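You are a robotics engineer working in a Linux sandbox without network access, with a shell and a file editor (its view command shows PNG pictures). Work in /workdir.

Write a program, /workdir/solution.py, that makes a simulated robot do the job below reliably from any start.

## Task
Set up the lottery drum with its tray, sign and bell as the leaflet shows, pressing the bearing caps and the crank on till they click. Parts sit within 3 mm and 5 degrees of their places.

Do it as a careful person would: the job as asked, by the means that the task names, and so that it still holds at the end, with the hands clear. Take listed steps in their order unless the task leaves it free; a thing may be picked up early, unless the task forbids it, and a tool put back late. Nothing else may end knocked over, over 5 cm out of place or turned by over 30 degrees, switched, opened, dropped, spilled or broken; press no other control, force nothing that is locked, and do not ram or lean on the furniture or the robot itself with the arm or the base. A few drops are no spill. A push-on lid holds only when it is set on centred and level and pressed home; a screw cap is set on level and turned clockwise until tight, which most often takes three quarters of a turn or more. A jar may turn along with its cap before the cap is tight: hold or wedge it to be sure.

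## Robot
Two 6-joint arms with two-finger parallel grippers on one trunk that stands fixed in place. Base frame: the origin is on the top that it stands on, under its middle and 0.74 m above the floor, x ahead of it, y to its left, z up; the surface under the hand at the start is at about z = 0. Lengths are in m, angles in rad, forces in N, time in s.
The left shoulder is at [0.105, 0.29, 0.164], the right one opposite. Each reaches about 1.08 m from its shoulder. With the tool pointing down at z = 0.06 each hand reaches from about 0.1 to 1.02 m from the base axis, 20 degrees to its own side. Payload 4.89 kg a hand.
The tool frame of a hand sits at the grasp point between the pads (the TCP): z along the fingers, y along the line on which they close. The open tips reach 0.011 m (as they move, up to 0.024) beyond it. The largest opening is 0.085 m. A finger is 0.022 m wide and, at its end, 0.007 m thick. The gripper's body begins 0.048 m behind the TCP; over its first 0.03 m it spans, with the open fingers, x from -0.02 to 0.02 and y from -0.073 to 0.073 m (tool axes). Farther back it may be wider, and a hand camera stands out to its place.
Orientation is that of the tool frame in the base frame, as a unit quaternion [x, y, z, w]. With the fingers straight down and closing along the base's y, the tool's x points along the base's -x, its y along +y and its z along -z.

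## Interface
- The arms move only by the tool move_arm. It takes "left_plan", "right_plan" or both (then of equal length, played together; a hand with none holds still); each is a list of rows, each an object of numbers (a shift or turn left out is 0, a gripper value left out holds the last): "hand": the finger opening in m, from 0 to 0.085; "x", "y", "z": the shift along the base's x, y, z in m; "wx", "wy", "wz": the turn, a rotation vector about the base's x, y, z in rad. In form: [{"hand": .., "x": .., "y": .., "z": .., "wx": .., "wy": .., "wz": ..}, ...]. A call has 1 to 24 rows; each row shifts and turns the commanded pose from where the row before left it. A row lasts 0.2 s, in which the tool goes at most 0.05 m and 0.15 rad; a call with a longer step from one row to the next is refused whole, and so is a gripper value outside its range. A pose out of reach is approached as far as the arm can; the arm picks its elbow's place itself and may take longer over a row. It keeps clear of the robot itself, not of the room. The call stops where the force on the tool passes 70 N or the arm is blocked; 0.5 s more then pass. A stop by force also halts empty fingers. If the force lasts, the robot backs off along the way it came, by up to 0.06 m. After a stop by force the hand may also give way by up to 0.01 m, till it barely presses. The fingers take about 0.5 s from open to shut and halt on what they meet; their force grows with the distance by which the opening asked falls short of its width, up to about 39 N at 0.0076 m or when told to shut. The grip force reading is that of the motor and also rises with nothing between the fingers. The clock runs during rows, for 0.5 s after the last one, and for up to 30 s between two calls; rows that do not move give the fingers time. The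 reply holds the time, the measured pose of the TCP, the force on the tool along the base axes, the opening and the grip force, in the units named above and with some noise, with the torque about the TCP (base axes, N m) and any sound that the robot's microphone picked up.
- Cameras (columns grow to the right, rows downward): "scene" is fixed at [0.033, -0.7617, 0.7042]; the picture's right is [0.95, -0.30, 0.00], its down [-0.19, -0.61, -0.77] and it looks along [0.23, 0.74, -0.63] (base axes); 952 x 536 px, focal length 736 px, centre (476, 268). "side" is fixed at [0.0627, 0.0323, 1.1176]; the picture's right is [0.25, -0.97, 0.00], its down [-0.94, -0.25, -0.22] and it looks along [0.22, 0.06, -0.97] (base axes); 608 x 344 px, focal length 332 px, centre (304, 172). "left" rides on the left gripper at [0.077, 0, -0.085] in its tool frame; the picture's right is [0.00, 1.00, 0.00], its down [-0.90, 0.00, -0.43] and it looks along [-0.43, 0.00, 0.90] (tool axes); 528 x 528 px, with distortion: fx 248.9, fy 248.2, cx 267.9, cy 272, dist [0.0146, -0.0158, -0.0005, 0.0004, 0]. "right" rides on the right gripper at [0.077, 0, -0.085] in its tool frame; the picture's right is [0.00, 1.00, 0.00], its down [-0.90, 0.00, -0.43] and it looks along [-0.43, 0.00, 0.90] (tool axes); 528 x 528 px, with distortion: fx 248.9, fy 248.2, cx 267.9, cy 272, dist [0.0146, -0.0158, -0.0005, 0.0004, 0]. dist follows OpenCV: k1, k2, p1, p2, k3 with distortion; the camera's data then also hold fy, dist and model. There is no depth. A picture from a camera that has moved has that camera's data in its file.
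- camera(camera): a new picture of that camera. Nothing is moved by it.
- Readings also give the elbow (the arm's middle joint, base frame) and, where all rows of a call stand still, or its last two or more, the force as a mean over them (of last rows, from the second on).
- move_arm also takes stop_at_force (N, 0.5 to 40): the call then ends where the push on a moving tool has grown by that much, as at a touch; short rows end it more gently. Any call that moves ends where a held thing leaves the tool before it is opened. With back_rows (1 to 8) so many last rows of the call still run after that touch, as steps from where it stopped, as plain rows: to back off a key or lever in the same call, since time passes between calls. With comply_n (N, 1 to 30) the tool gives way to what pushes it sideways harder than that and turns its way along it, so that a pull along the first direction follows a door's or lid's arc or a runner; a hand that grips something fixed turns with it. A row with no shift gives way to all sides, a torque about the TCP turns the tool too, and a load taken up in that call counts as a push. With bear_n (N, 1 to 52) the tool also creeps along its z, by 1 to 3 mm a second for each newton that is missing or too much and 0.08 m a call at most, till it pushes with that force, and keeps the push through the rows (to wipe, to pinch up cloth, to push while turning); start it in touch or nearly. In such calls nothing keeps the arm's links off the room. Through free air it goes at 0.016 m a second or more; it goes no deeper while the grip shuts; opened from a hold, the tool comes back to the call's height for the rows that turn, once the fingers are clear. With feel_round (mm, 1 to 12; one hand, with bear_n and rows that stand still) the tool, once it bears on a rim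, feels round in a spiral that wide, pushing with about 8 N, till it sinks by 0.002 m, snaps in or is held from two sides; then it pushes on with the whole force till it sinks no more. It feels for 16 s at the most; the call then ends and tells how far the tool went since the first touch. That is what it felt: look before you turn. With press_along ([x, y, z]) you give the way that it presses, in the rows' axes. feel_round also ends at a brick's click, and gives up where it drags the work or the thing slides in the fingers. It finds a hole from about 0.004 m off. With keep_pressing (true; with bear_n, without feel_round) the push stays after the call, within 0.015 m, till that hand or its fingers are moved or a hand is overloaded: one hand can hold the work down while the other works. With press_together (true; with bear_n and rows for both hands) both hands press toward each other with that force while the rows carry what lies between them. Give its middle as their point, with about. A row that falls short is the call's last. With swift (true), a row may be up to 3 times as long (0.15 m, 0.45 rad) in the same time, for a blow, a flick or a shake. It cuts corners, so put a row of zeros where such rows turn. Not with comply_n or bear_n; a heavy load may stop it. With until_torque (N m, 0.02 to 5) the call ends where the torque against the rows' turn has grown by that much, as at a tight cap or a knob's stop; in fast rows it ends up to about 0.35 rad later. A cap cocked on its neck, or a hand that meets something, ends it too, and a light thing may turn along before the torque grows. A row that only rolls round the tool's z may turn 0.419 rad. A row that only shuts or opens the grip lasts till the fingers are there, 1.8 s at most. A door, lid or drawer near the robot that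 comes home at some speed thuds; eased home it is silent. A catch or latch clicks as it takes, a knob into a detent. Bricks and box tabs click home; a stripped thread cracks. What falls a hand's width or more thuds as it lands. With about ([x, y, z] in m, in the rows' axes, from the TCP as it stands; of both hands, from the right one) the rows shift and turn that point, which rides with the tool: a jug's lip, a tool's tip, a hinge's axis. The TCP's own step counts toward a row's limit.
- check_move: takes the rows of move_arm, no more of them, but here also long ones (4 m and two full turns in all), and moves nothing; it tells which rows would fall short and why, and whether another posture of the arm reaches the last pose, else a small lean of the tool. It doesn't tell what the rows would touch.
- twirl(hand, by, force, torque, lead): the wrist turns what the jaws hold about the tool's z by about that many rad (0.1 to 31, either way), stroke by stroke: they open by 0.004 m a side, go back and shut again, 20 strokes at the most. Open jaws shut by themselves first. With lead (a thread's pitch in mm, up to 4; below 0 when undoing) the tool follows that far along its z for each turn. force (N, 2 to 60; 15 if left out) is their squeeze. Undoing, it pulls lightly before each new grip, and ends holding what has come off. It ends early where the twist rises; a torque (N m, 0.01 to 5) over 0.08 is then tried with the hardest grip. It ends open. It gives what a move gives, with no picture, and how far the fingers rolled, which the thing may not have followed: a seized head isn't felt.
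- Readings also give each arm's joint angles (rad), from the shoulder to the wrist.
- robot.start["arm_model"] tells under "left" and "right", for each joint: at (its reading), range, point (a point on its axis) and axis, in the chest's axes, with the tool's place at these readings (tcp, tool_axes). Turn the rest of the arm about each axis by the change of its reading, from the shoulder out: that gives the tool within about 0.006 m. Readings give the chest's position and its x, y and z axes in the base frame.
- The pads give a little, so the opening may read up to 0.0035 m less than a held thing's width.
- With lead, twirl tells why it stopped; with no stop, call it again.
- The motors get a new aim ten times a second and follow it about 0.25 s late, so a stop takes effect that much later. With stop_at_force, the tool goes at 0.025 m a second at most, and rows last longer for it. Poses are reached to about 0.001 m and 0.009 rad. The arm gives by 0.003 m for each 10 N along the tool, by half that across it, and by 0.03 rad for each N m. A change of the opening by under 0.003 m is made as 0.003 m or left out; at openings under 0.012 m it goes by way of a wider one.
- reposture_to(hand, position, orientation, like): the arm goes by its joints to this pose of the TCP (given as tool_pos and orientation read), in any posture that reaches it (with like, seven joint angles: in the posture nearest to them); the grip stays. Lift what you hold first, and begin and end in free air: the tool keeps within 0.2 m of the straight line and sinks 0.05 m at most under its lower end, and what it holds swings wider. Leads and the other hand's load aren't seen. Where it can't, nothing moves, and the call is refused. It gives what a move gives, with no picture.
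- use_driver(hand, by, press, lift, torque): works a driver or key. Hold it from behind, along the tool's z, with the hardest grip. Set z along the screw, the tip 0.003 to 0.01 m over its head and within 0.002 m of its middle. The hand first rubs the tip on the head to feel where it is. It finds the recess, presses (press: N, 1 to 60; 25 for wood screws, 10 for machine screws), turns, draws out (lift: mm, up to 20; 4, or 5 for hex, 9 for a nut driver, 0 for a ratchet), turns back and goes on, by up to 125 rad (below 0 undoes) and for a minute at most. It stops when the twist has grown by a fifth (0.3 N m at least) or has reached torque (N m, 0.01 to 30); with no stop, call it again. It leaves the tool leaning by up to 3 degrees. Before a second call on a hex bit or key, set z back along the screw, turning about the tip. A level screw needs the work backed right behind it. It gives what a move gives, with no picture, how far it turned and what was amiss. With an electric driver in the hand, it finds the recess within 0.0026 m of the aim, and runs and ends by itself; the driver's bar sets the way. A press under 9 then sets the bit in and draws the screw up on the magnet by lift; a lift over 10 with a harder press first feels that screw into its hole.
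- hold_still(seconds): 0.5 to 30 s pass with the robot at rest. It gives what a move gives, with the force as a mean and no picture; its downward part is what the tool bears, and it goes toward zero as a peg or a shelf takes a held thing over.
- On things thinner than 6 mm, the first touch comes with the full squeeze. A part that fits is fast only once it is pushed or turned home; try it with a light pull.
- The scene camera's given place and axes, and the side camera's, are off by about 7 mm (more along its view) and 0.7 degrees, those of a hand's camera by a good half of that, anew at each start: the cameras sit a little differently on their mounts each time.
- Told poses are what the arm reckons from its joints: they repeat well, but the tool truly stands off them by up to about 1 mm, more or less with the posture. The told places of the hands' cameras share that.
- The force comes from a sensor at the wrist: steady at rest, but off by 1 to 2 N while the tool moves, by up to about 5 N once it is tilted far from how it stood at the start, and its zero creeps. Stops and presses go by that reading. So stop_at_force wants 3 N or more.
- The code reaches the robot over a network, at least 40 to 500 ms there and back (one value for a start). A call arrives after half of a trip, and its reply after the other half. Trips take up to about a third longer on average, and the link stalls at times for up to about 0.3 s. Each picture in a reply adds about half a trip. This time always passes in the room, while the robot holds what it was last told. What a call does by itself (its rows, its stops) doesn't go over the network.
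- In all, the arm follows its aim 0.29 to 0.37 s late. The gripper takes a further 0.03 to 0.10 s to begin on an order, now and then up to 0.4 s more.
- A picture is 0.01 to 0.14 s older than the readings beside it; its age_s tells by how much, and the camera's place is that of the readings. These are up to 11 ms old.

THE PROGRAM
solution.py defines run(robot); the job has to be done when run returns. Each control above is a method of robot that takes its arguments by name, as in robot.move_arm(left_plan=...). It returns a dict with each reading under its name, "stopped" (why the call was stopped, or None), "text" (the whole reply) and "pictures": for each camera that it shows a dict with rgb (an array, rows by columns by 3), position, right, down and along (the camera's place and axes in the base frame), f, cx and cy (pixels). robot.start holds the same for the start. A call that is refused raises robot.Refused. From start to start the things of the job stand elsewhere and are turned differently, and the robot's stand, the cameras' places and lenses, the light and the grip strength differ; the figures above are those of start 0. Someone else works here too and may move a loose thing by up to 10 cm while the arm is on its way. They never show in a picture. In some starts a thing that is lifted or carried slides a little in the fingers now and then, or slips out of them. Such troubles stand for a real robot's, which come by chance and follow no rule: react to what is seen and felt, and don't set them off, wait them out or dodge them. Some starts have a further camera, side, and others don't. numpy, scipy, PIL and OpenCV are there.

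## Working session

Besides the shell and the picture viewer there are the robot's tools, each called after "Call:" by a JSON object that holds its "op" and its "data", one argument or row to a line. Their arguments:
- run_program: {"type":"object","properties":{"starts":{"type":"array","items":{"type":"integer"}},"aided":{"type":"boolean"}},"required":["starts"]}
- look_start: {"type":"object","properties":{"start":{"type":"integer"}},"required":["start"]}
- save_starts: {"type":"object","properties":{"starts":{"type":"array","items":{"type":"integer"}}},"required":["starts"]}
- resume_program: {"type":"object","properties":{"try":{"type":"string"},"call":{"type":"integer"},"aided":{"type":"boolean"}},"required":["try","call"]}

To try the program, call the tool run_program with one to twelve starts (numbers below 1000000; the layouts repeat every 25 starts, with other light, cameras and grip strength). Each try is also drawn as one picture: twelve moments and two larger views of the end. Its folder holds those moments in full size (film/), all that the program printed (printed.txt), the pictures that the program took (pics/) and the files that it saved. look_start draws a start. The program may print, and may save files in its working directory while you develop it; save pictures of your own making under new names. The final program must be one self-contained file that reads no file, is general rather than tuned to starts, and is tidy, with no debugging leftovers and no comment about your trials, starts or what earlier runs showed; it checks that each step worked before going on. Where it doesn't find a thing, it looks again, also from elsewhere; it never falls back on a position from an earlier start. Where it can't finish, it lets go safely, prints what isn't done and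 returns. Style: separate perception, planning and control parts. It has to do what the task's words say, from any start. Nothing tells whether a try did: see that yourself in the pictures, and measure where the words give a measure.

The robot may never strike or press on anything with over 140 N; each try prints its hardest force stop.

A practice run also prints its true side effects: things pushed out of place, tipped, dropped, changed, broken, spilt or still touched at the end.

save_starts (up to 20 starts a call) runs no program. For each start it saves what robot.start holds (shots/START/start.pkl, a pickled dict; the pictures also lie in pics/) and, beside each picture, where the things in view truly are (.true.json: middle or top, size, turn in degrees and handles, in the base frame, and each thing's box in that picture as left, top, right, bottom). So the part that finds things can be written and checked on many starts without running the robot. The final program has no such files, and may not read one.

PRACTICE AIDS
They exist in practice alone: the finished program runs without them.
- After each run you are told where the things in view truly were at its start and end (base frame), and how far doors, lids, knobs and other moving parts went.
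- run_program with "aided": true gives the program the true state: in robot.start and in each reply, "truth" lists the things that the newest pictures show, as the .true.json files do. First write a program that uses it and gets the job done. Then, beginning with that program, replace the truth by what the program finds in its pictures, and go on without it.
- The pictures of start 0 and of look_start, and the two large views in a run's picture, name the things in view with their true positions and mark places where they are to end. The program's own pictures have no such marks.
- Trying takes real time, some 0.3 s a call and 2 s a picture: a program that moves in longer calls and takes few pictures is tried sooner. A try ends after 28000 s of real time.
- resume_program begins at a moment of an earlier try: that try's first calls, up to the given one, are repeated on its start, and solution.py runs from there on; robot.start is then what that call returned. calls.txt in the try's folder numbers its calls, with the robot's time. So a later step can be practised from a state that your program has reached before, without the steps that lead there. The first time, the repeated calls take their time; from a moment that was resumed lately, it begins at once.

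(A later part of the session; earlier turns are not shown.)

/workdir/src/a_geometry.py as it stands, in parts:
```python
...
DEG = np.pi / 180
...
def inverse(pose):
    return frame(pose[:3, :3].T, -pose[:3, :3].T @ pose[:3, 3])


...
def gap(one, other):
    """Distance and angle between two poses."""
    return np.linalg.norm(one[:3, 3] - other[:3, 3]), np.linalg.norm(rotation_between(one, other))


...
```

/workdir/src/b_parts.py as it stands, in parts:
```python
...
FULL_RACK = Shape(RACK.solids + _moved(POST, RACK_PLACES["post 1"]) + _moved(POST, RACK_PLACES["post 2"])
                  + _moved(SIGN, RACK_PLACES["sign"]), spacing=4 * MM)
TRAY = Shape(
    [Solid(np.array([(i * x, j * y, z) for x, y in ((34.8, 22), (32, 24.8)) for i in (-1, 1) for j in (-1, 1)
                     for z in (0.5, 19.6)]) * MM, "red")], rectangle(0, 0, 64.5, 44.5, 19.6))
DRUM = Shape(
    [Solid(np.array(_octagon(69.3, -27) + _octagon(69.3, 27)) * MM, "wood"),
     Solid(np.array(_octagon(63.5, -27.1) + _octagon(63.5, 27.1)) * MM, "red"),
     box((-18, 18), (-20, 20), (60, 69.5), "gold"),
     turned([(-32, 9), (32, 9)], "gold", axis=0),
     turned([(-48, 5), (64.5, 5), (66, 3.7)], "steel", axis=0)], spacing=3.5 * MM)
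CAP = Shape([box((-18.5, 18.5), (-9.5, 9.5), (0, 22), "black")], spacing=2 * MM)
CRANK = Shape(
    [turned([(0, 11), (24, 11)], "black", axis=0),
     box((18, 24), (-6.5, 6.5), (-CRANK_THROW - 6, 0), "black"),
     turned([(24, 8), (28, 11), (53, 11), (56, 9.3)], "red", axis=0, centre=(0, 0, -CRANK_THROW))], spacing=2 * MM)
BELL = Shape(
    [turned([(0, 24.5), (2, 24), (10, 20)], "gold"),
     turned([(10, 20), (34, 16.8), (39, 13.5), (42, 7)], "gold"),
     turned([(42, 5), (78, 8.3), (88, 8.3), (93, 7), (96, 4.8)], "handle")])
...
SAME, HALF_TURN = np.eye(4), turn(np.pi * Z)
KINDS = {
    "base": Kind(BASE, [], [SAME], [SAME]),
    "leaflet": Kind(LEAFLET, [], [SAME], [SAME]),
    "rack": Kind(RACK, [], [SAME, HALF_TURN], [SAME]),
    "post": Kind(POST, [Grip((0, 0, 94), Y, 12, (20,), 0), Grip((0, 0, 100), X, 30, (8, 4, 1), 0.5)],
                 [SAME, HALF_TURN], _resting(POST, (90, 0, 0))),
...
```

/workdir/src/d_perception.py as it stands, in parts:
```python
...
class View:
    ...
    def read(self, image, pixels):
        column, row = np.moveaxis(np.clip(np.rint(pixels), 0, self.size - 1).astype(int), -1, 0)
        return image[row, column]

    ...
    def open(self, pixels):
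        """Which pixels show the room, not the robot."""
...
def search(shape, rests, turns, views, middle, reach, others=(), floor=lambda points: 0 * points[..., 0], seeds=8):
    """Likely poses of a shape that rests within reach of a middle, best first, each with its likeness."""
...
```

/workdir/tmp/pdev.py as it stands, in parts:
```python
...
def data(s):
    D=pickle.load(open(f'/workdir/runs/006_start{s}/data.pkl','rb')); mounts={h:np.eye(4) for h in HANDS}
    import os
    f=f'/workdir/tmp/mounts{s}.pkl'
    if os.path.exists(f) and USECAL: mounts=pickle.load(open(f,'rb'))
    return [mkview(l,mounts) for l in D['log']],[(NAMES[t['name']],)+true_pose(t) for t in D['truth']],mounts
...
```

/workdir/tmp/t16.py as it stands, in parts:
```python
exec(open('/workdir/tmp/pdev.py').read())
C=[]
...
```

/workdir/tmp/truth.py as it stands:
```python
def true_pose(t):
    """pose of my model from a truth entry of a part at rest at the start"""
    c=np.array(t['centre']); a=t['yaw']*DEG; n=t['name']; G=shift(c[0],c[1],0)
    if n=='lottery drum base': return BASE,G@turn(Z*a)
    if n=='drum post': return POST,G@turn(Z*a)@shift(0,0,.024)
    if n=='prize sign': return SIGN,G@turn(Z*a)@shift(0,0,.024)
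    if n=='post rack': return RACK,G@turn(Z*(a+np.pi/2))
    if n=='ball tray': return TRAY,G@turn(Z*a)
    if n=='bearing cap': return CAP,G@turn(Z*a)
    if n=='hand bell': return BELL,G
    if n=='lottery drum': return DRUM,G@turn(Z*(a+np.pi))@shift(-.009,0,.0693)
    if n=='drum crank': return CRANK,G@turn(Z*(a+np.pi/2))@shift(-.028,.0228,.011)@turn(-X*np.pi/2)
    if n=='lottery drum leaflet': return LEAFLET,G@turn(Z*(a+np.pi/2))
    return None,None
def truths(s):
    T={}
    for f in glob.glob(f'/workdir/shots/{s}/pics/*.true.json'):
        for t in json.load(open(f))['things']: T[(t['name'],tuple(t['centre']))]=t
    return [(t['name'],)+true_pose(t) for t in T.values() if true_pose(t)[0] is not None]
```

View /workdir/tmp/a.png

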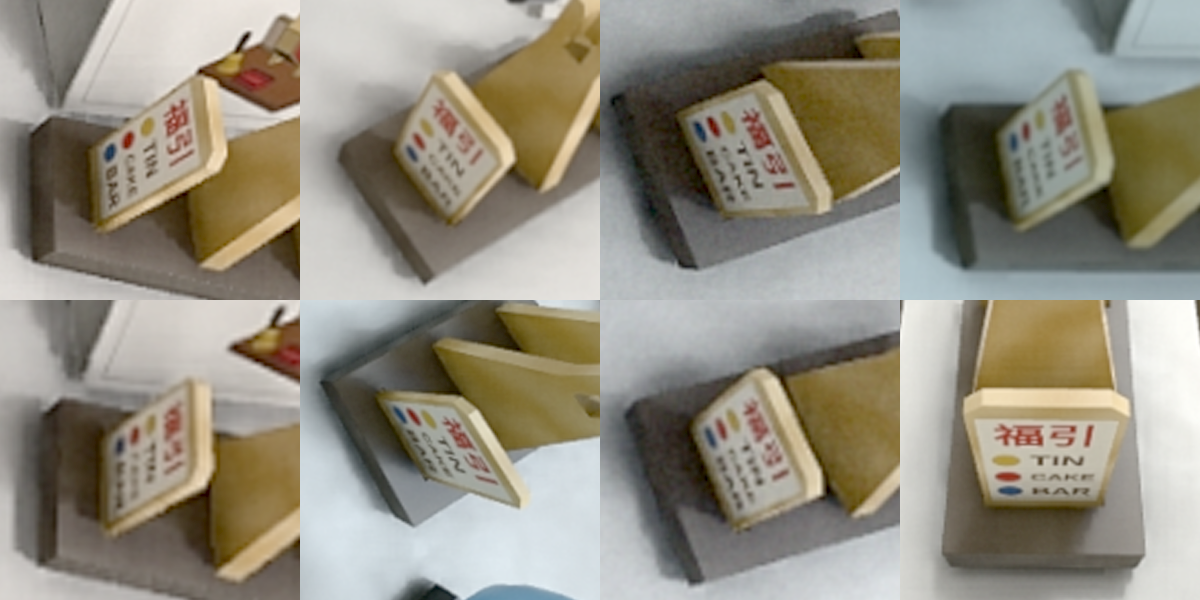

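```bash
cd /workdir; cat > tmp/t17.py <<'E'
exec(open('/workdir/tmp/pdev.py').read())
def err(P,k,T):
    best=None
    for t in T:
        if t[0]!=k: continue
        Tp=t[2]
        if k=='rack':
            S=[t[2] for t in T if t[0]=='sign'][0]; Tp=Tp if (inverse(Tp)@S)[1,3]>0 else Tp@HALF_TURN
        tw=[SAME] if k=='rack' else KINDS[k].twins
        D=min([inverse(Tp@w)@P for w in tw],key=lambda D:gap(D,SAME)[1]); e=(round(float(np.linalg.norm(D[:3,3])*1000)),0 if k=='bell' else round(float(gap(D,SAME)[1]/DEG)))
        if best is None or e<best: best=e
    return best
for s in map(int,sys.argv[1:]):
    V,T,M=data(s); vs=[v for v in V if v.tag in('start','risen','ahead','over','cal')]
    others=[(t[1],t[2]) for t in T if t[0] in('base','leaflet')]; print(s,len(vs))
    for k,shape,turns in(('rack',FULL_RACK,range(0,360,15)),('drum',DRUM,range(0,360,15)),('tray',TRAY,range(0,180,15)),('bell',BELL,[0]),('crank',CRANK,range(0,360,15)),('cap',CAP,range(0,180,20))):
        t=time.time(); F=search(shape,KINDS[k].rests[:1],np.array(turns)*DEG,vs,(0.3,0.0),(0.32,0.6),others)
        print('   ',k,' '.join('%.2f%s'%(f[0],str(err(f[1],k,T)).replace(' ','')) for f in F[:5]),' t',round(time.time()-t,1))
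        others+=[(t[1],t[2]) for t in T if t[0]==k or k=='rack' and t[0] in('post','sign')]
E
export OMP_NUM_THREADS=1; (python tmp/t17.py 25 26 27 28 29 30 > tmp/o1.txt &  python tmp/t17.py 31 32 33 34 35 36 > tmp/o2.txt; wait); cat tmp/o1.txt tmp/o2.txt
```

```text
25 13
    rack 0.76(1,1) 0.61(1,179) 0.36(861,161) 0.34(4,153) 0.33(13,27)  t 4.5
    drum 0.84(2,0) 0.74(1,180) 0.33(325,76) 0.28(2,27) 0.25(9,29)  t 3.1
    tray 0.75(1,1) 0.58(2,8) 0.40(9,88) 0.38(6,20)  t 0.6
    bell 0.71(1,0)  t 0.4
    crank 0.80(1,0) 0.36(34,32) 0.30(150,13) 0.29(115,90) 0.18(560,68)  t 2.5
    cap 0.83(2,0) 0.81(1,2) 0.53(2,27) 0.50(1,28) 0.48(2,43)  t 0.9
26 13
    rack 0.72(1,0) 0.49(0,176) 0.36(5,21) 0.33(4,159) 0.30(734,3)  t 4.6
    drum 0.72(1,0) 0.63(1,180) 0.27(3,152) 0.26(10,24) 0.23(488,123)  t 3.7
    tray 0.77(1,0) 0.38(3,29) 0.36(3,26) 0.35(4,55)  t 0.8
    bell 0.69(1,0) 0.34(317,0)  t 0.5
    crank 0.74(1,0) 0.38(864,93) 0.36(25,26) 0.33(109,92) 0.29(149,3)  t 2.2
    cap 0.92(1,0) 0.76(1,0) 0.60(1,25) 0.51(380,72) 0.47(1,48)  t 1.5
27 13
    rack 0.78(0,0) 0.61(0,180) 0.35(7,25) 0.30(773,169) 0.28(757,13)  t 4.7
    drum 0.73(1,0) 0.67(1,180) 0.26(3,147) 0.26(9,31) 0.24(300,95)  t 3.4
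    tray 0.73(3,1) 0.59(2,8) 0.44(11,84) 0.38(3,57)  t 0.7
    bell 0.71(1,0)  t 0.4
    crank 0.75(2,0) 0.38(37,32) 0.35(212,37) 0.33(284,59) 0.32(2,20)  t 2.5
    cap 0.88(2,0) 0.88(1,1) 0.69(2,12) 0.68(1,10) 0.56(0,47)  t 1.1
28 13
    rack 0.79(1,0) 0.59(1,180) 0.35(745,21) 0.32(2,23) 0.32(693,23)  t 4.5
    drum 0.58(1,2) 0.55(1,178) 0.33(2,164) 0.30(261,78) 0.29(262,99)  t 3.9
    tray 0.81(1,0) 0.50(1,14) 0.42(14,90) 0.40(7,25)  t 0.6
    bell 0.60(3,0)  t 0.5
    crank 0.70(2,1) 0.37(24,23) 0.34(152,10) 0.33(303,80) 0.32(925,87)  t 2.2
    cap 0.70(2,1) 0.52(670,22) 0.50(852,22) 0.48(682,21) 0.44(664,57)  t 1.0
29 13
    rack 0.79(1,0) 0.61(1,180) 0.36(799,152) 0.34(10,158) 0.33(789,163)  t 3.7
    drum 0.81(2,0) 0.77(2,180) 0.34(11,153) 0.30(2,25) 0.25(258,119)  t 3.3
    tray 0.86(1,0) 0.42(3,25) 0.42(2,58) 0.41(3,33)  t 0.6
    bell 0.73(2,0)  t 0.5
    crank 0.82(1,1) 0.50(15,18) 0.38(35,31) 0.26(258,5) 0.22(375,5)  t 2.3
    cap 0.91(1,0) 0.89(1,0) 0.73(2,13) 0.62(3,17) 0.52(412,65)  t 1.0
30 13
    rack 0.73(2,1) 0.43(3,173) 0.27(588,37) 0.27(51,168) 0.26(598,85)  t 4.0
    drum 0.70(1,0) 0.64(1,180) 0.27(1,16) 0.27(519,76) 0.23(5,160)  t 3.4
    tray 0.73(1,0) 0.52(14,88) 0.38(5,37) 0.38(6,42)  t 0.6
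    bell 0.67(2,0)  t 0.4
    crank 0.76(1,1) 0.36(23,23) 0.29(26,29) 0.27(116,179) 0.24(264,65)  t 2.2
    cap 0.77(1,0) 0.74(1,1) 0.48(1,17) 0.38(8,38) 0.37(8,85)  t 1.0
31 13
    rack 0.72(2,0) 0.58(2,180) 0.33(26,152) 0.30(524,104) 0.26(793,180)  t 4.2
    drum 0.75(2,0) 0.67(2,180) 0.37(6,7) 0.34(6,172) 0.24(278,116)  t 3.3
    tray 0.75(3,0) 0.36(7,25) 0.35(14,89) 0.34(8,26)  t 0.6
    bell 0.62(2,0)  t 0.4
    crank 0.77(1,1) 0.42(21,20) 0.33(198,68) 0.30(223,37) 0.30(259,38)  t 2.5
    cap 0.74(2,0) 0.35(408,90) 0.33(467,77) 0.33(10,40) 0.33(401,89)  t 1.1
32 13
    rack 0.78(1,0) 0.59(1,179) 0.38(4,31) 0.33(774,3) 0.33(7,27)  t 4.8
    drum 0.79(1,0) 0.74(1,180) 0.31(1,25) 0.27(312,108) 0.27(472,107)  t 3.6
    tray 0.81(1,0) 0.49(7,20) 0.38(4,37) 0.37(4,40)  t 0.7
    bell 0.74(1,0)  t 0.5
    crank 0.82(1,0) 0.40(34,33) 0.37(227,14) 0.36(108,21) 0.32(226,42)  t 2.3
    cap 0.81(0,1) 0.60(4,17) 0.59(591,63) 0.56(507,77) 0.53(512,34)  t 1.0
33 13
    rack 0.76(1,0) 0.59(1,180) 0.36(22,153) 0.34(743,179) 0.33(2,30)  t 5.0
    drum 0.78(1,0) 0.73(1,180) 0.38(7,22) 0.35(4,158) 0.26(456,115)  t 3.6
    tray 0.85(2,0) 0.56(6,15) 0.40(1,36) 0.38(13,90)  t 0.6
    bell 0.73(1,0)  t 0.4
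    crank 0.84(1,0) 0.36(288,89) 0.35(360,145) 0.33(359,115) 0.32(34,33)  t 2.4
    cap 0.83(1,0) 0.58(6,25) 0.58(661,44) 0.50(666,45) 0.50(751,57)  t 0.9
34 13
    rack 0.78(1,0) 0.63(1,180) 0.34(9,26) 0.33(3,150) 0.30(677,162)  t 3.7
    drum 0.78(1,0) 0.71(1,180) 0.30(306,119) 0.27(411,76) 0.26(4,18)  t 3.9
    tray 0.90(2,1) 0.89(2,1) 0.43(5,31) 0.42(5,37)  t 0.6
    bell 0.66(2,0)  t 0.4
    crank 0.63(1,1) 0.43(14,18) 0.31(38,33) 0.30(56,177) 0.28(848,19)  t 2.5
    cap 0.82(2,1) 0.69(2,1) 0.47(329,79) 0.45(344,89) 0.45(344,89)  t 0.8
35 9
    rack 0.66(3,1) 0.51(3,179) 0.32(4,24) 0.32(853,168) 0.31(782,2)  t 3.5
    drum 0.74(1,1) 0.68(1,179) 0.30(245,67) 0.30(3,21) 0.23(539,94)  t 3.5
    tray 0.72(2,0) 0.44(5,19) 0.37(2,29) 0.34(5,56)  t 0.7
    bell 0.76(1,0)  t 0.3
    crank 0.79(1,0) 0.33(37,33) 0.27(144,131) 0.26(156,46)  t 1.8
    cap 0.71(281,24) 0.67(1,3) 0.66(1,3) 0.50(1,59) 0.46(870,62)  t 0.9
36 13
    rack 0.75(2,0) 0.59(2,180) 0.37(13,159) 0.34(755,16) 0.31(13,25)  t 3.7
    drum 0.75(0,0) 0.70(0,180) 0.29(390,74) 0.27(378,93) 0.27(3,152)  t 3.5
    tray 0.85(1,1) 0.38(4,20) 0.36(9,30) 0.34(5,49) 0.28(435,40)  t 0.9
    bell 0.67(1,0)  t 0.4
    crank 0.82(1,1) 0.36(34,32) 0.35(30,31) 0.29(238,13) 0.21(228,89)  t 2.1
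    cap 0.91(0,1) 0.85(1,0) 0.54(737,84) 0.45(6,20) 0.44(5,19)  t 1.0
```

```bash
cd /workdir && ls && wc -l src/*.py exp/*.py && cat src/a_geometry.py src/b_parts.py
```

```text
build.py
exp
pics
runs
shots
solution.py
src
start0
tmp
  213 src/a_geometry.py
  129 src/b_parts.py
  103 src/c_robot.py
  381 src/d_perception.py
  278 src/e_planning.py
  190 src/f_control.py
   71 exp/e1.py
   56 exp/lib.py
    5 exp/r1.py
   11 exp/r2.py
 1437 total
"""Sets up the lottery drum: posts, tray, drum, bearing caps, crank, sign, bell.

The file has five parts: geometry and the parts' shapes, perception, planning,
control, and the job itself.  Lengths are in metres, poses are 4x4 matrices.
"""
import functools
import itertools
import re
from collections import namedtuple

import cv2
import numpy as np
from scipy.spatial import ConvexHull
from scipy.spatial.transform import Rotation

# =============================================================================
# Geometry
# =============================================================================

MM = 0.001
DEG = np.pi / 180
X, Y, Z = np.eye(3)


def unit(v):
    v = np.asarray(v, float)
    return v / np.maximum(np.linalg.norm(v, axis=-1, keepdims=True), 1e-12)


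def frame(rotation=None, origin=(0, 0, 0)):
    pose = np.eye(4)
    if rotation is not None:
        pose[:3, :3] = rotation
    pose[:3, 3] = origin
    return pose


def shift(x=0.0, y=0.0, z=0.0):
    return frame(None, (x, y, z))


def turn(vector, about=(0, 0, 0)):
    """The pose that turns by a rotation vector about a point."""
    rotation = cv2.Rodrigues(np.asarray(vector, float))[0]
    return frame(rotation, about - rotation @ np.asarray(about, float))


def twist(six):
    """The pose of a shift (first three numbers) and a turn (last three)."""
    return shift(*six[:3]) @ turn(six[3:])


def inverse(pose):
    return frame(pose[:3, :3].T, -pose[:3, :3].T @ pose[:3, 3])


def place(pose, points):
    return np.asarray(points, float) @ pose[:3, :3].T + pose[:3, 3]


def rotation_between(start, end):
    """The rotation vector, in the outer axes, from one pose to another."""
    return Rotation.from_matrix(end[:3, :3] @ start[:3, :3].T).as_rotvec()


def gap(one, other):
    """Distance and angle between two poses."""
    return np.linalg.norm(one[:3, 3] - other[:3, 3]), np.linalg.norm(rotation_between(one, other))


def heading(pose):
    return np.arctan2(pose[1, 0], pose[0, 0])


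def slant(pose):
    """How far a pose's z axis is from pointing straight down."""
    return np.arccos(np.clip(-pose[2, 2], -1, 1))


def wrap(angle):
    return (angle + np.pi) % (2 * np.pi) - np.pi


class Solid:
    """A convex body of one colour: its corners, face planes and edges."""

    def __init__(self, corners, colour=None):
        self.corners = np.asarray(corners, float)
        self.colour = colour
        hull = ConvexHull(self.corners)
        planes = hull.equations
        _, first = np.unique(np.round(planes, 5) + 0.0, axis=0, return_index=True)
        self.normals, self.offsets = planes[first, :3], planes[first, 3]
        self.triangles = self.corners[hull.simplices]
        self.triangle_normals = planes[:, :3]
        self.edges = []
        for i, neighbours in enumerate(hull.neighbors):
            for k, j in enumerate(neighbours):
                if i < j and planes[i, :3] @ planes[j, :3] < 0.9999:
                    a, b = self.corners[np.delete(hull.simplices[i], k)]
                    self.edges.append((a, b, planes[i, :3], planes[j, :3]))

    def distance(self, points):
        """Signed distance to the nearest face plane; never more than the true distance."""
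        return (points @ self.normals.T + self.offsets).max(axis=-1)

    def crossed(self, points, eye):
        """Which of the sight lines from the points to the eye pass through the body."""
        at_point = points @ self.normals.T + self.offsets + 0.15 * MM
        at_eye = self.normals @ eye + self.offsets + 0.15 * MM
        slope = at_point - at_eye
        share = at_point / np.where(np.abs(slope) < 1e-12, 1e-12, slope)
        enters = np.where(slope >= 0, share, 0.0).max(axis=1)
        leaves = np.where(slope < 0, share, 1.0).min(axis=1)
        return np.maximum(enters, 0.0) < np.minimum(leaves, 1.0)


def box(xs, ys, zs, colour=None):
    """A box from its ranges in millimetres."""
    return Solid(np.array(list(itertools.product(xs, ys, zs)), float) * MM, colour)


def plate(outline, thickness, colour):
    """A flat piece in the x-z plane from its outline in millimetres."""
    return Solid(np.array([(x, y, z) for x, z in outline for y in (-thickness / 2, thickness / 2)]) * MM, colour)


def turned(profile, colour, axis=2, centre=(0, 0, 0), sides=24):
    """A body of revolution from (place along the axis, radius) pairs in millimetres."""
    angles = (np.arange(sides) + 0.5) * 2 * np.pi / sides
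    corners = np.array([(r * np.cos(a), r * np.sin(a), h) for h, r in profile for a in angles])
    return Solid((np.roll(corners, axis + 1, axis=1) + centre) * MM, colour)


def outline(points, normal):
    """The edges of a closed line, in millimetres, drawn on or cut into a face."""
    points = np.asarray(points, float) * MM
    return [(a, b, normal, normal) for a, b in zip(points, np.roll(points, -1, axis=0))]


def rectangle(x, y, width, depth, z):
    return outline([(x + i * width / 2, y + j * depth / 2, z) for i, j in ((-1, -1), (1, -1), (1, 1), (-1, 1))], Z)


class Shape:
    """A rigid thing made of solids, with sample points on its edges and its surface."""

    def __init__(self, solids, lines=(), spacing=2.5 * MM):
        self.solids = solids
        self.corners = np.vstack([solid.corners for solid in solids])
        self.low, self.high = self.corners.min(axis=0), self.corners.max(axis=0)
        self.centre = (self.low + self.high) / 2
        self.radius = np.linalg.norm(self.corners - self.centre, axis=1).max()
        self._sample_edges(lines, spacing)
        self._sample_surface(spacing)
        points = np.vstack([self.corners, self.edge_points, self.skin])
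        self.probes = points[np.unique(np.round(points / (6 * MM)), axis=0, return_index=True)[1]]

    def _buried(self, points, owner, depth):
        others = [solid.distance(points) < -depth for solid in self.solids if solid is not owner]
        return np.any(others, axis=0) if others else np.zeros(len(points), bool)

    def _sample_edges(self, lines, spacing):
        rows, self.edge_colours = [], []
        sources = [(solid, edge) for solid in self.solids for edge in solid.edges] + [(None, line) for line in lines]
        for solid, (a, b, left, right) in sources:
            length = np.linalg.norm(b - a)
            if length < 0.4 * spacing:
                continue
            count = max(1, int(length / spacing))
            points = a + (np.arange(count)[:, None] + 0.5) / count * (b - a)
            rounded = solid is not None and left @ right > np.cos(35 * DEG)
            if solid is not None:
                points = points[~self._buried(points, solid, -0.01 * MM)]
            rows += [np.r_[point, unit(b - a), left, right, rounded] for point in points]
            self.edge_colours += [solid.colour if solid else ""] * len(points)
        rows = np.array(rows)
        self.edge_points, self.edge_ways = rows[:, 0:3], rows[:, 3:6]
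        self.edge_faces, self.edge_rounded = (rows[:, 6:9], rows[:, 9:12]), rows[:, 12] > 0
        self.edge_colours = np.array(self.edge_colours)

    def _sample_surface(self, spacing):
        random = np.random.default_rng(0)
        points, normals, colours = [], [], []
        for solid in self.solids:
            a, b, c = solid.triangles.transpose(1, 0, 2)
            areas = np.linalg.norm(np.cross(b - a, c - a), axis=1) / 2
            count = int(areas.sum() / (1.6 * spacing) ** 2) + 4
            picks = np.searchsorted(np.cumsum(areas), (np.arange(count) + 0.5) / count * areas.sum())
            found = np.einsum("nk,nkd->nd", random.dirichlet(np.ones(3), count), solid.triangles[picks])
            keep = ~self._buried(found, solid, -0.01 * MM)
            points.append(found[keep])
            normals.append(solid.triangle_normals[picks][keep])
            colours += [solid.colour] * int(keep.sum())
        self.skin, self.skin_normals, self.skin_colours = np.vstack(points), np.vstack(normals), np.array(colours)

    def distance(self, points):
        return np.min([solid.distance(points) for solid in self.solids], axis=0)

    def within(self, points, reach):
        """Which points lie within reach of the bounding box."""
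        return np.all((points > self.low - reach) & (points < self.high + reach), axis=-1)

    def hides(self, points, eye):
        """Which points the shape hides from an eye; a solid that holds the eye hides nothing."""
        sights = unit(points - eye)
        aside = np.linalg.norm(np.cross(sights, self.centre - eye), axis=1)
        near, hidden = np.flatnonzero(aside < self.radius), np.zeros(len(points), bool)
        for solid in self.solids if len(near) else []:
            if solid.distance(eye) > 6 * MM:
                hidden[near] |= solid.crossed(points[near], eye)
        return hidden


# =============================================================================
# The kit: shapes in millimetres.  The base's x runs along the axle to the crank.
# =============================================================================

BASE_TOP = 22.0
POST_X, AXLE_Y, AXLE_Z = 39.0, 35.0, 117.0
POST_HEIGHT = 116.0
SIGN_AT, TRAY_AT, BELL_AT = (-88.0, 40.0), (0.0, -74.0), (-85.0, -68.0)
RACK_TOP, RACK_PITCH = 24.0, 55.0
CRANK_THROW = 46.0


def _octagon(apothem, x):
    radius = apothem / np.cos(22.5 * DEG)
    return [(x, radius * np.cos(a), radius * np.sin(a)) for a in (22.5 + 45 * np.arange(8)) * DEG]


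def _moved(shape, pose):
    return [Solid(place(pose, solid.corners), solid.colour) for solid in shape.solids]


def _on_leaflet(corners, colour, proud=0.2):
    """A patch of print, given along and up the leaning sheet."""
    sheet = shift(-96.5 * MM, 0, 2 * MM) @ turn(30 * DEG * Y)
    return Solid(place(sheet, np.array([(x, -u, v) for u, v in corners for x in (-proud, 3.0)]) * MM), colour)


BASE = Shape(
    [box((-125, 125), (-110, 110), (0, BASE_TOP), "brown"),
     turned([(BASE_TOP, 17.5), (29.5, 16), (31, 14)], "black", centre=(*BELL_AT, 0))],
    rectangle(-POST_X, AXLE_Y, 13, 41, BASE_TOP) + rectangle(POST_X, AXLE_Y, 13, 41, BASE_TOP)
    + rectangle(*SIGN_AT, 51, 7, BASE_TOP) + rectangle(*TRAY_AT, 72, 52, BASE_TOP), spacing=4 * MM)
POST = Shape(
    [plate([(-34, 0), (34, 0), (15, 91), (-15, 91)], 12, "wood"),
     plate([(-20, -16), (20, -16), (20, 0), (-20, 0)], 12, "wood")]
    + [plate([(5.5 * s, 91), (15 * s, 91), (15 * s, 114.5), (13.5 * s, POST_HEIGHT), (7.5 * s, POST_HEIGHT),
              (5.5 * s, 113)], 12, "wood") for s in (-1, 1)])
SIGN = Shape(
    [plate([(-25, -14), (25, -14), (25, 81), (20, 86), (-20, 86), (-25, 81)], 6, "card")],
    [edge for s in (-1, 1) for edge in outline([(-22, 3 * s, 5), (22, 3 * s, 5), (22, 3 * s, 79), (-22, 3 * s, 79)], s * Y)])
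RACK = Shape([box((-42.5, 42.5), (-80, 80), (0, RACK_TOP), "rack")], spacing=4 * MM)
RACK_PLACES = {"post 1": shift(0, -RACK_PITCH * MM, RACK_TOP * MM), "post 2": shift(0, 0, RACK_TOP * MM),
               "sign": shift(0, RACK_PITCH * MM, RACK_TOP * MM)}
FULL_RACK = Shape(RACK.solids + _moved(POST, RACK_PLACES["post 1"]) + _moved(POST, RACK_PLACES["post 2"])
                  + _moved(SIGN, RACK_PLACES["sign"]), spacing=4 * MM)
TRAY = Shape(
    [Solid(np.array([(i * x, j * y, z) for x, y in ((34.8, 22), (32, 24.8)) for i in (-1, 1) for j in (-1, 1)
                     for z in (0.5, 19.6)]) * MM, "red")], rectangle(0, 0, 64.5, 44.5, 19.6))
DRUM = Shape(
    [Solid(np.array(_octagon(69.3, -27) + _octagon(69.3, 27)) * MM, "wood"),
     Solid(np.array(_octagon(63.5, -27.1) + _octagon(63.5, 27.1)) * MM, "red"),
     box((-18, 18), (-20, 20), (60, 69.5), "gold"),
     turned([(-32, 9), (32, 9)], "gold", axis=0),
     turned([(-48, 5), (64.5, 5), (66, 3.7)], "steel", axis=0)], spacing=3.5 * MM)
CAP = Shape([box((-18.5, 18.5), (-9.5, 9.5), (0, 22), "black")], spacing=2 * MM)
CRANK = Shape(
    [turned([(0, 11), (24, 11)], "black", axis=0),
     box((18, 24), (-6.5, 6.5), (-CRANK_THROW - 6, 0), "black"),
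     turned([(24, 8), (28, 11), (53, 11), (56, 9.3)], "red", axis=0, centre=(0, 0, -CRANK_THROW))], spacing=2 * MM)
BELL = Shape(
    [turned([(0, 24.5), (2, 24), (10, 20)], "gold"),
     turned([(10, 20), (34, 16.8), (39, 13.5), (42, 7)], "gold"),
     turned([(42, 5), (78, 8.3), (88, 8.3), (93, 7), (96, 4.8)], "handle")])
LEAFLET = Shape(
    [_on_leaflet([(-210, 0), (210, 0), (210, 303), (-210, 303)], "white", 0.0),
     _on_leaflet([(-198, 216), (-141, 194), (-106, 221), (-163, 243)], "brown"),
     _on_leaflet([(-146, 35), (-90, 13), (-56, 42), (-112, 50)], "brown"),
     _on_leaflet([(63, 13), (91, 13), (91, 81), (63, 81)], "brown"),
     _on_leaflet([(113, 13), (141, 13), (141, 81), (113, 81)], "brown"),
     _on_leaflet([(29, 226), (56, 214), (72, 233), (42, 243)], "red")], spacing=8 * MM)


# A grip: the point between the pads, the line on which they close, the width there (mm), how far the
# fingertips may go beyond the point (mm, best first), and what the grip costs compared with the best one.
Grip = namedtuple("Grip", "point axis width depths cost")
# A kind of part: its shape, its grips, the turns that leave it looking the same, and the poses it can rest in.
Kind = namedtuple("Kind", "shape grips twins rests")


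def _resting(shape, *turns):
    """The poses of a shape lying on z = 0, middle over the origin, after each of some turns."""
    poses = [turn(np.array(vector) * DEG) for vector in turns]
    return [shift(*-place(pose, shape.centre)[:2], -place(pose, shape.corners)[:, 2].min()) @ pose for pose in poses]


SAME, HALF_TURN = np.eye(4), turn(np.pi * Z)
KINDS = {
    "base": Kind(BASE, [], [SAME], [SAME]),
    "leaflet": Kind(LEAFLET, [], [SAME], [SAME]),
    "rack": Kind(RACK, [], [SAME, HALF_TURN], [SAME]),
    "post": Kind(POST, [Grip((0, 0, 94), Y, 12, (20,), 0), Grip((0, 0, 100), X, 30, (8, 4, 1), 0.5)],
                 [SAME, HALF_TURN], _resting(POST, (90, 0, 0))),
    "sign": Kind(SIGN, [Grip((0, 0, 64), Y, 6, (18,), 0), Grip((0, 0, 66), X, 50, (10, 2, -3, -6), 0.5)],
                 [SAME, HALF_TURN], _resting(SIGN, (90, 0, 0))),
    "tray": Kind(TRAY, [Grip((0, 0, 13), Y, 50, (4, 0), 0), Grip((0, 0, 13), X, 70, (4, 0), 0.4)],
                 [SAME, HALF_TURN], _resting(TRAY, (0, 0, 0), (180, 0, 0), (90, 0, 0), (0, 90, 0))),
    "drum": Kind(DRUM, [Grip((0, 0, 0), X, 54, (-31, -38), 0)],
                 [SAME], _resting(DRUM, *[(45 * k, 0, 0) for k in range(8)])),
    "cap": Kind(CAP, [Grip((0, y, 13), X, 37, (7, 3), abs(y) / 20) for y in (0, -4, 4)] + [Grip((0, 0, 13), Y, 19, (7, 3), 1)],
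                [SAME, HALF_TURN], _resting(CAP, (0, 0, 0), (90, 0, 0), (180, 0, 0), (0, 90, 0))),
    "crank": Kind(CRANK, [Grip((41, 0, -CRANK_THROW), Z, 22, (7, 4, 2), 0)],
                  [SAME], _resting(CRANK, (-90, 0, 0), (90, 0, 0))),
    "bell": Kind(BELL, [Grip((0, 0, 78), np.array([np.cos(a), np.sin(a), 0]), 16, (16, 6, 0), 0) for a in np.arange(6) * 30 * DEG],
                 [turn(a * Z) for a in np.arange(4) * 90 * DEG], _resting(BELL, (0, 0, 0), (101.5, 0, 0))),
}


def _seat(x, y, z, quarter_turns=0):
    return shift(x * MM, y * MM, z * MM) @ turn(quarter_turns * 90 * DEG * Z)


# The leaflet's steps in order: each part's place on the base, and over what length it slides into it.
Step = namedtuple("Step", "seat entry")
STEPS = {
    "post 1": Step(_seat(-POST_X, AXLE_Y, BASE_TOP, 1), 16 * MM),
    "post 2": Step(_seat(POST_X, AXLE_Y, BASE_TOP, 1), 16 * MM),
    "tray": Step(_seat(*TRAY_AT, BASE_TOP - 5), 5 * MM),
    "drum": Step(_seat(0, AXLE_Y, AXLE_Z), 29 * MM),
    "cap 1": Step(_seat(-POST_X, AXLE_Y, 128, 1), 10 * MM),
    "cap 2": Step(_seat(POST_X, AXLE_Y, 128, 1), 10 * MM),
    "crank": Step(_seat(52, AXLE_Y, AXLE_Z), 14 * MM),
    "sign": Step(_seat(*SIGN_AT, BASE_TOP), 14 * MM),
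    "bell": Step(_seat(*BELL_AT, BASE_TOP), 9 * MM),
}


def kind_of(name):
    return KINDS[name.split()[0]]
```

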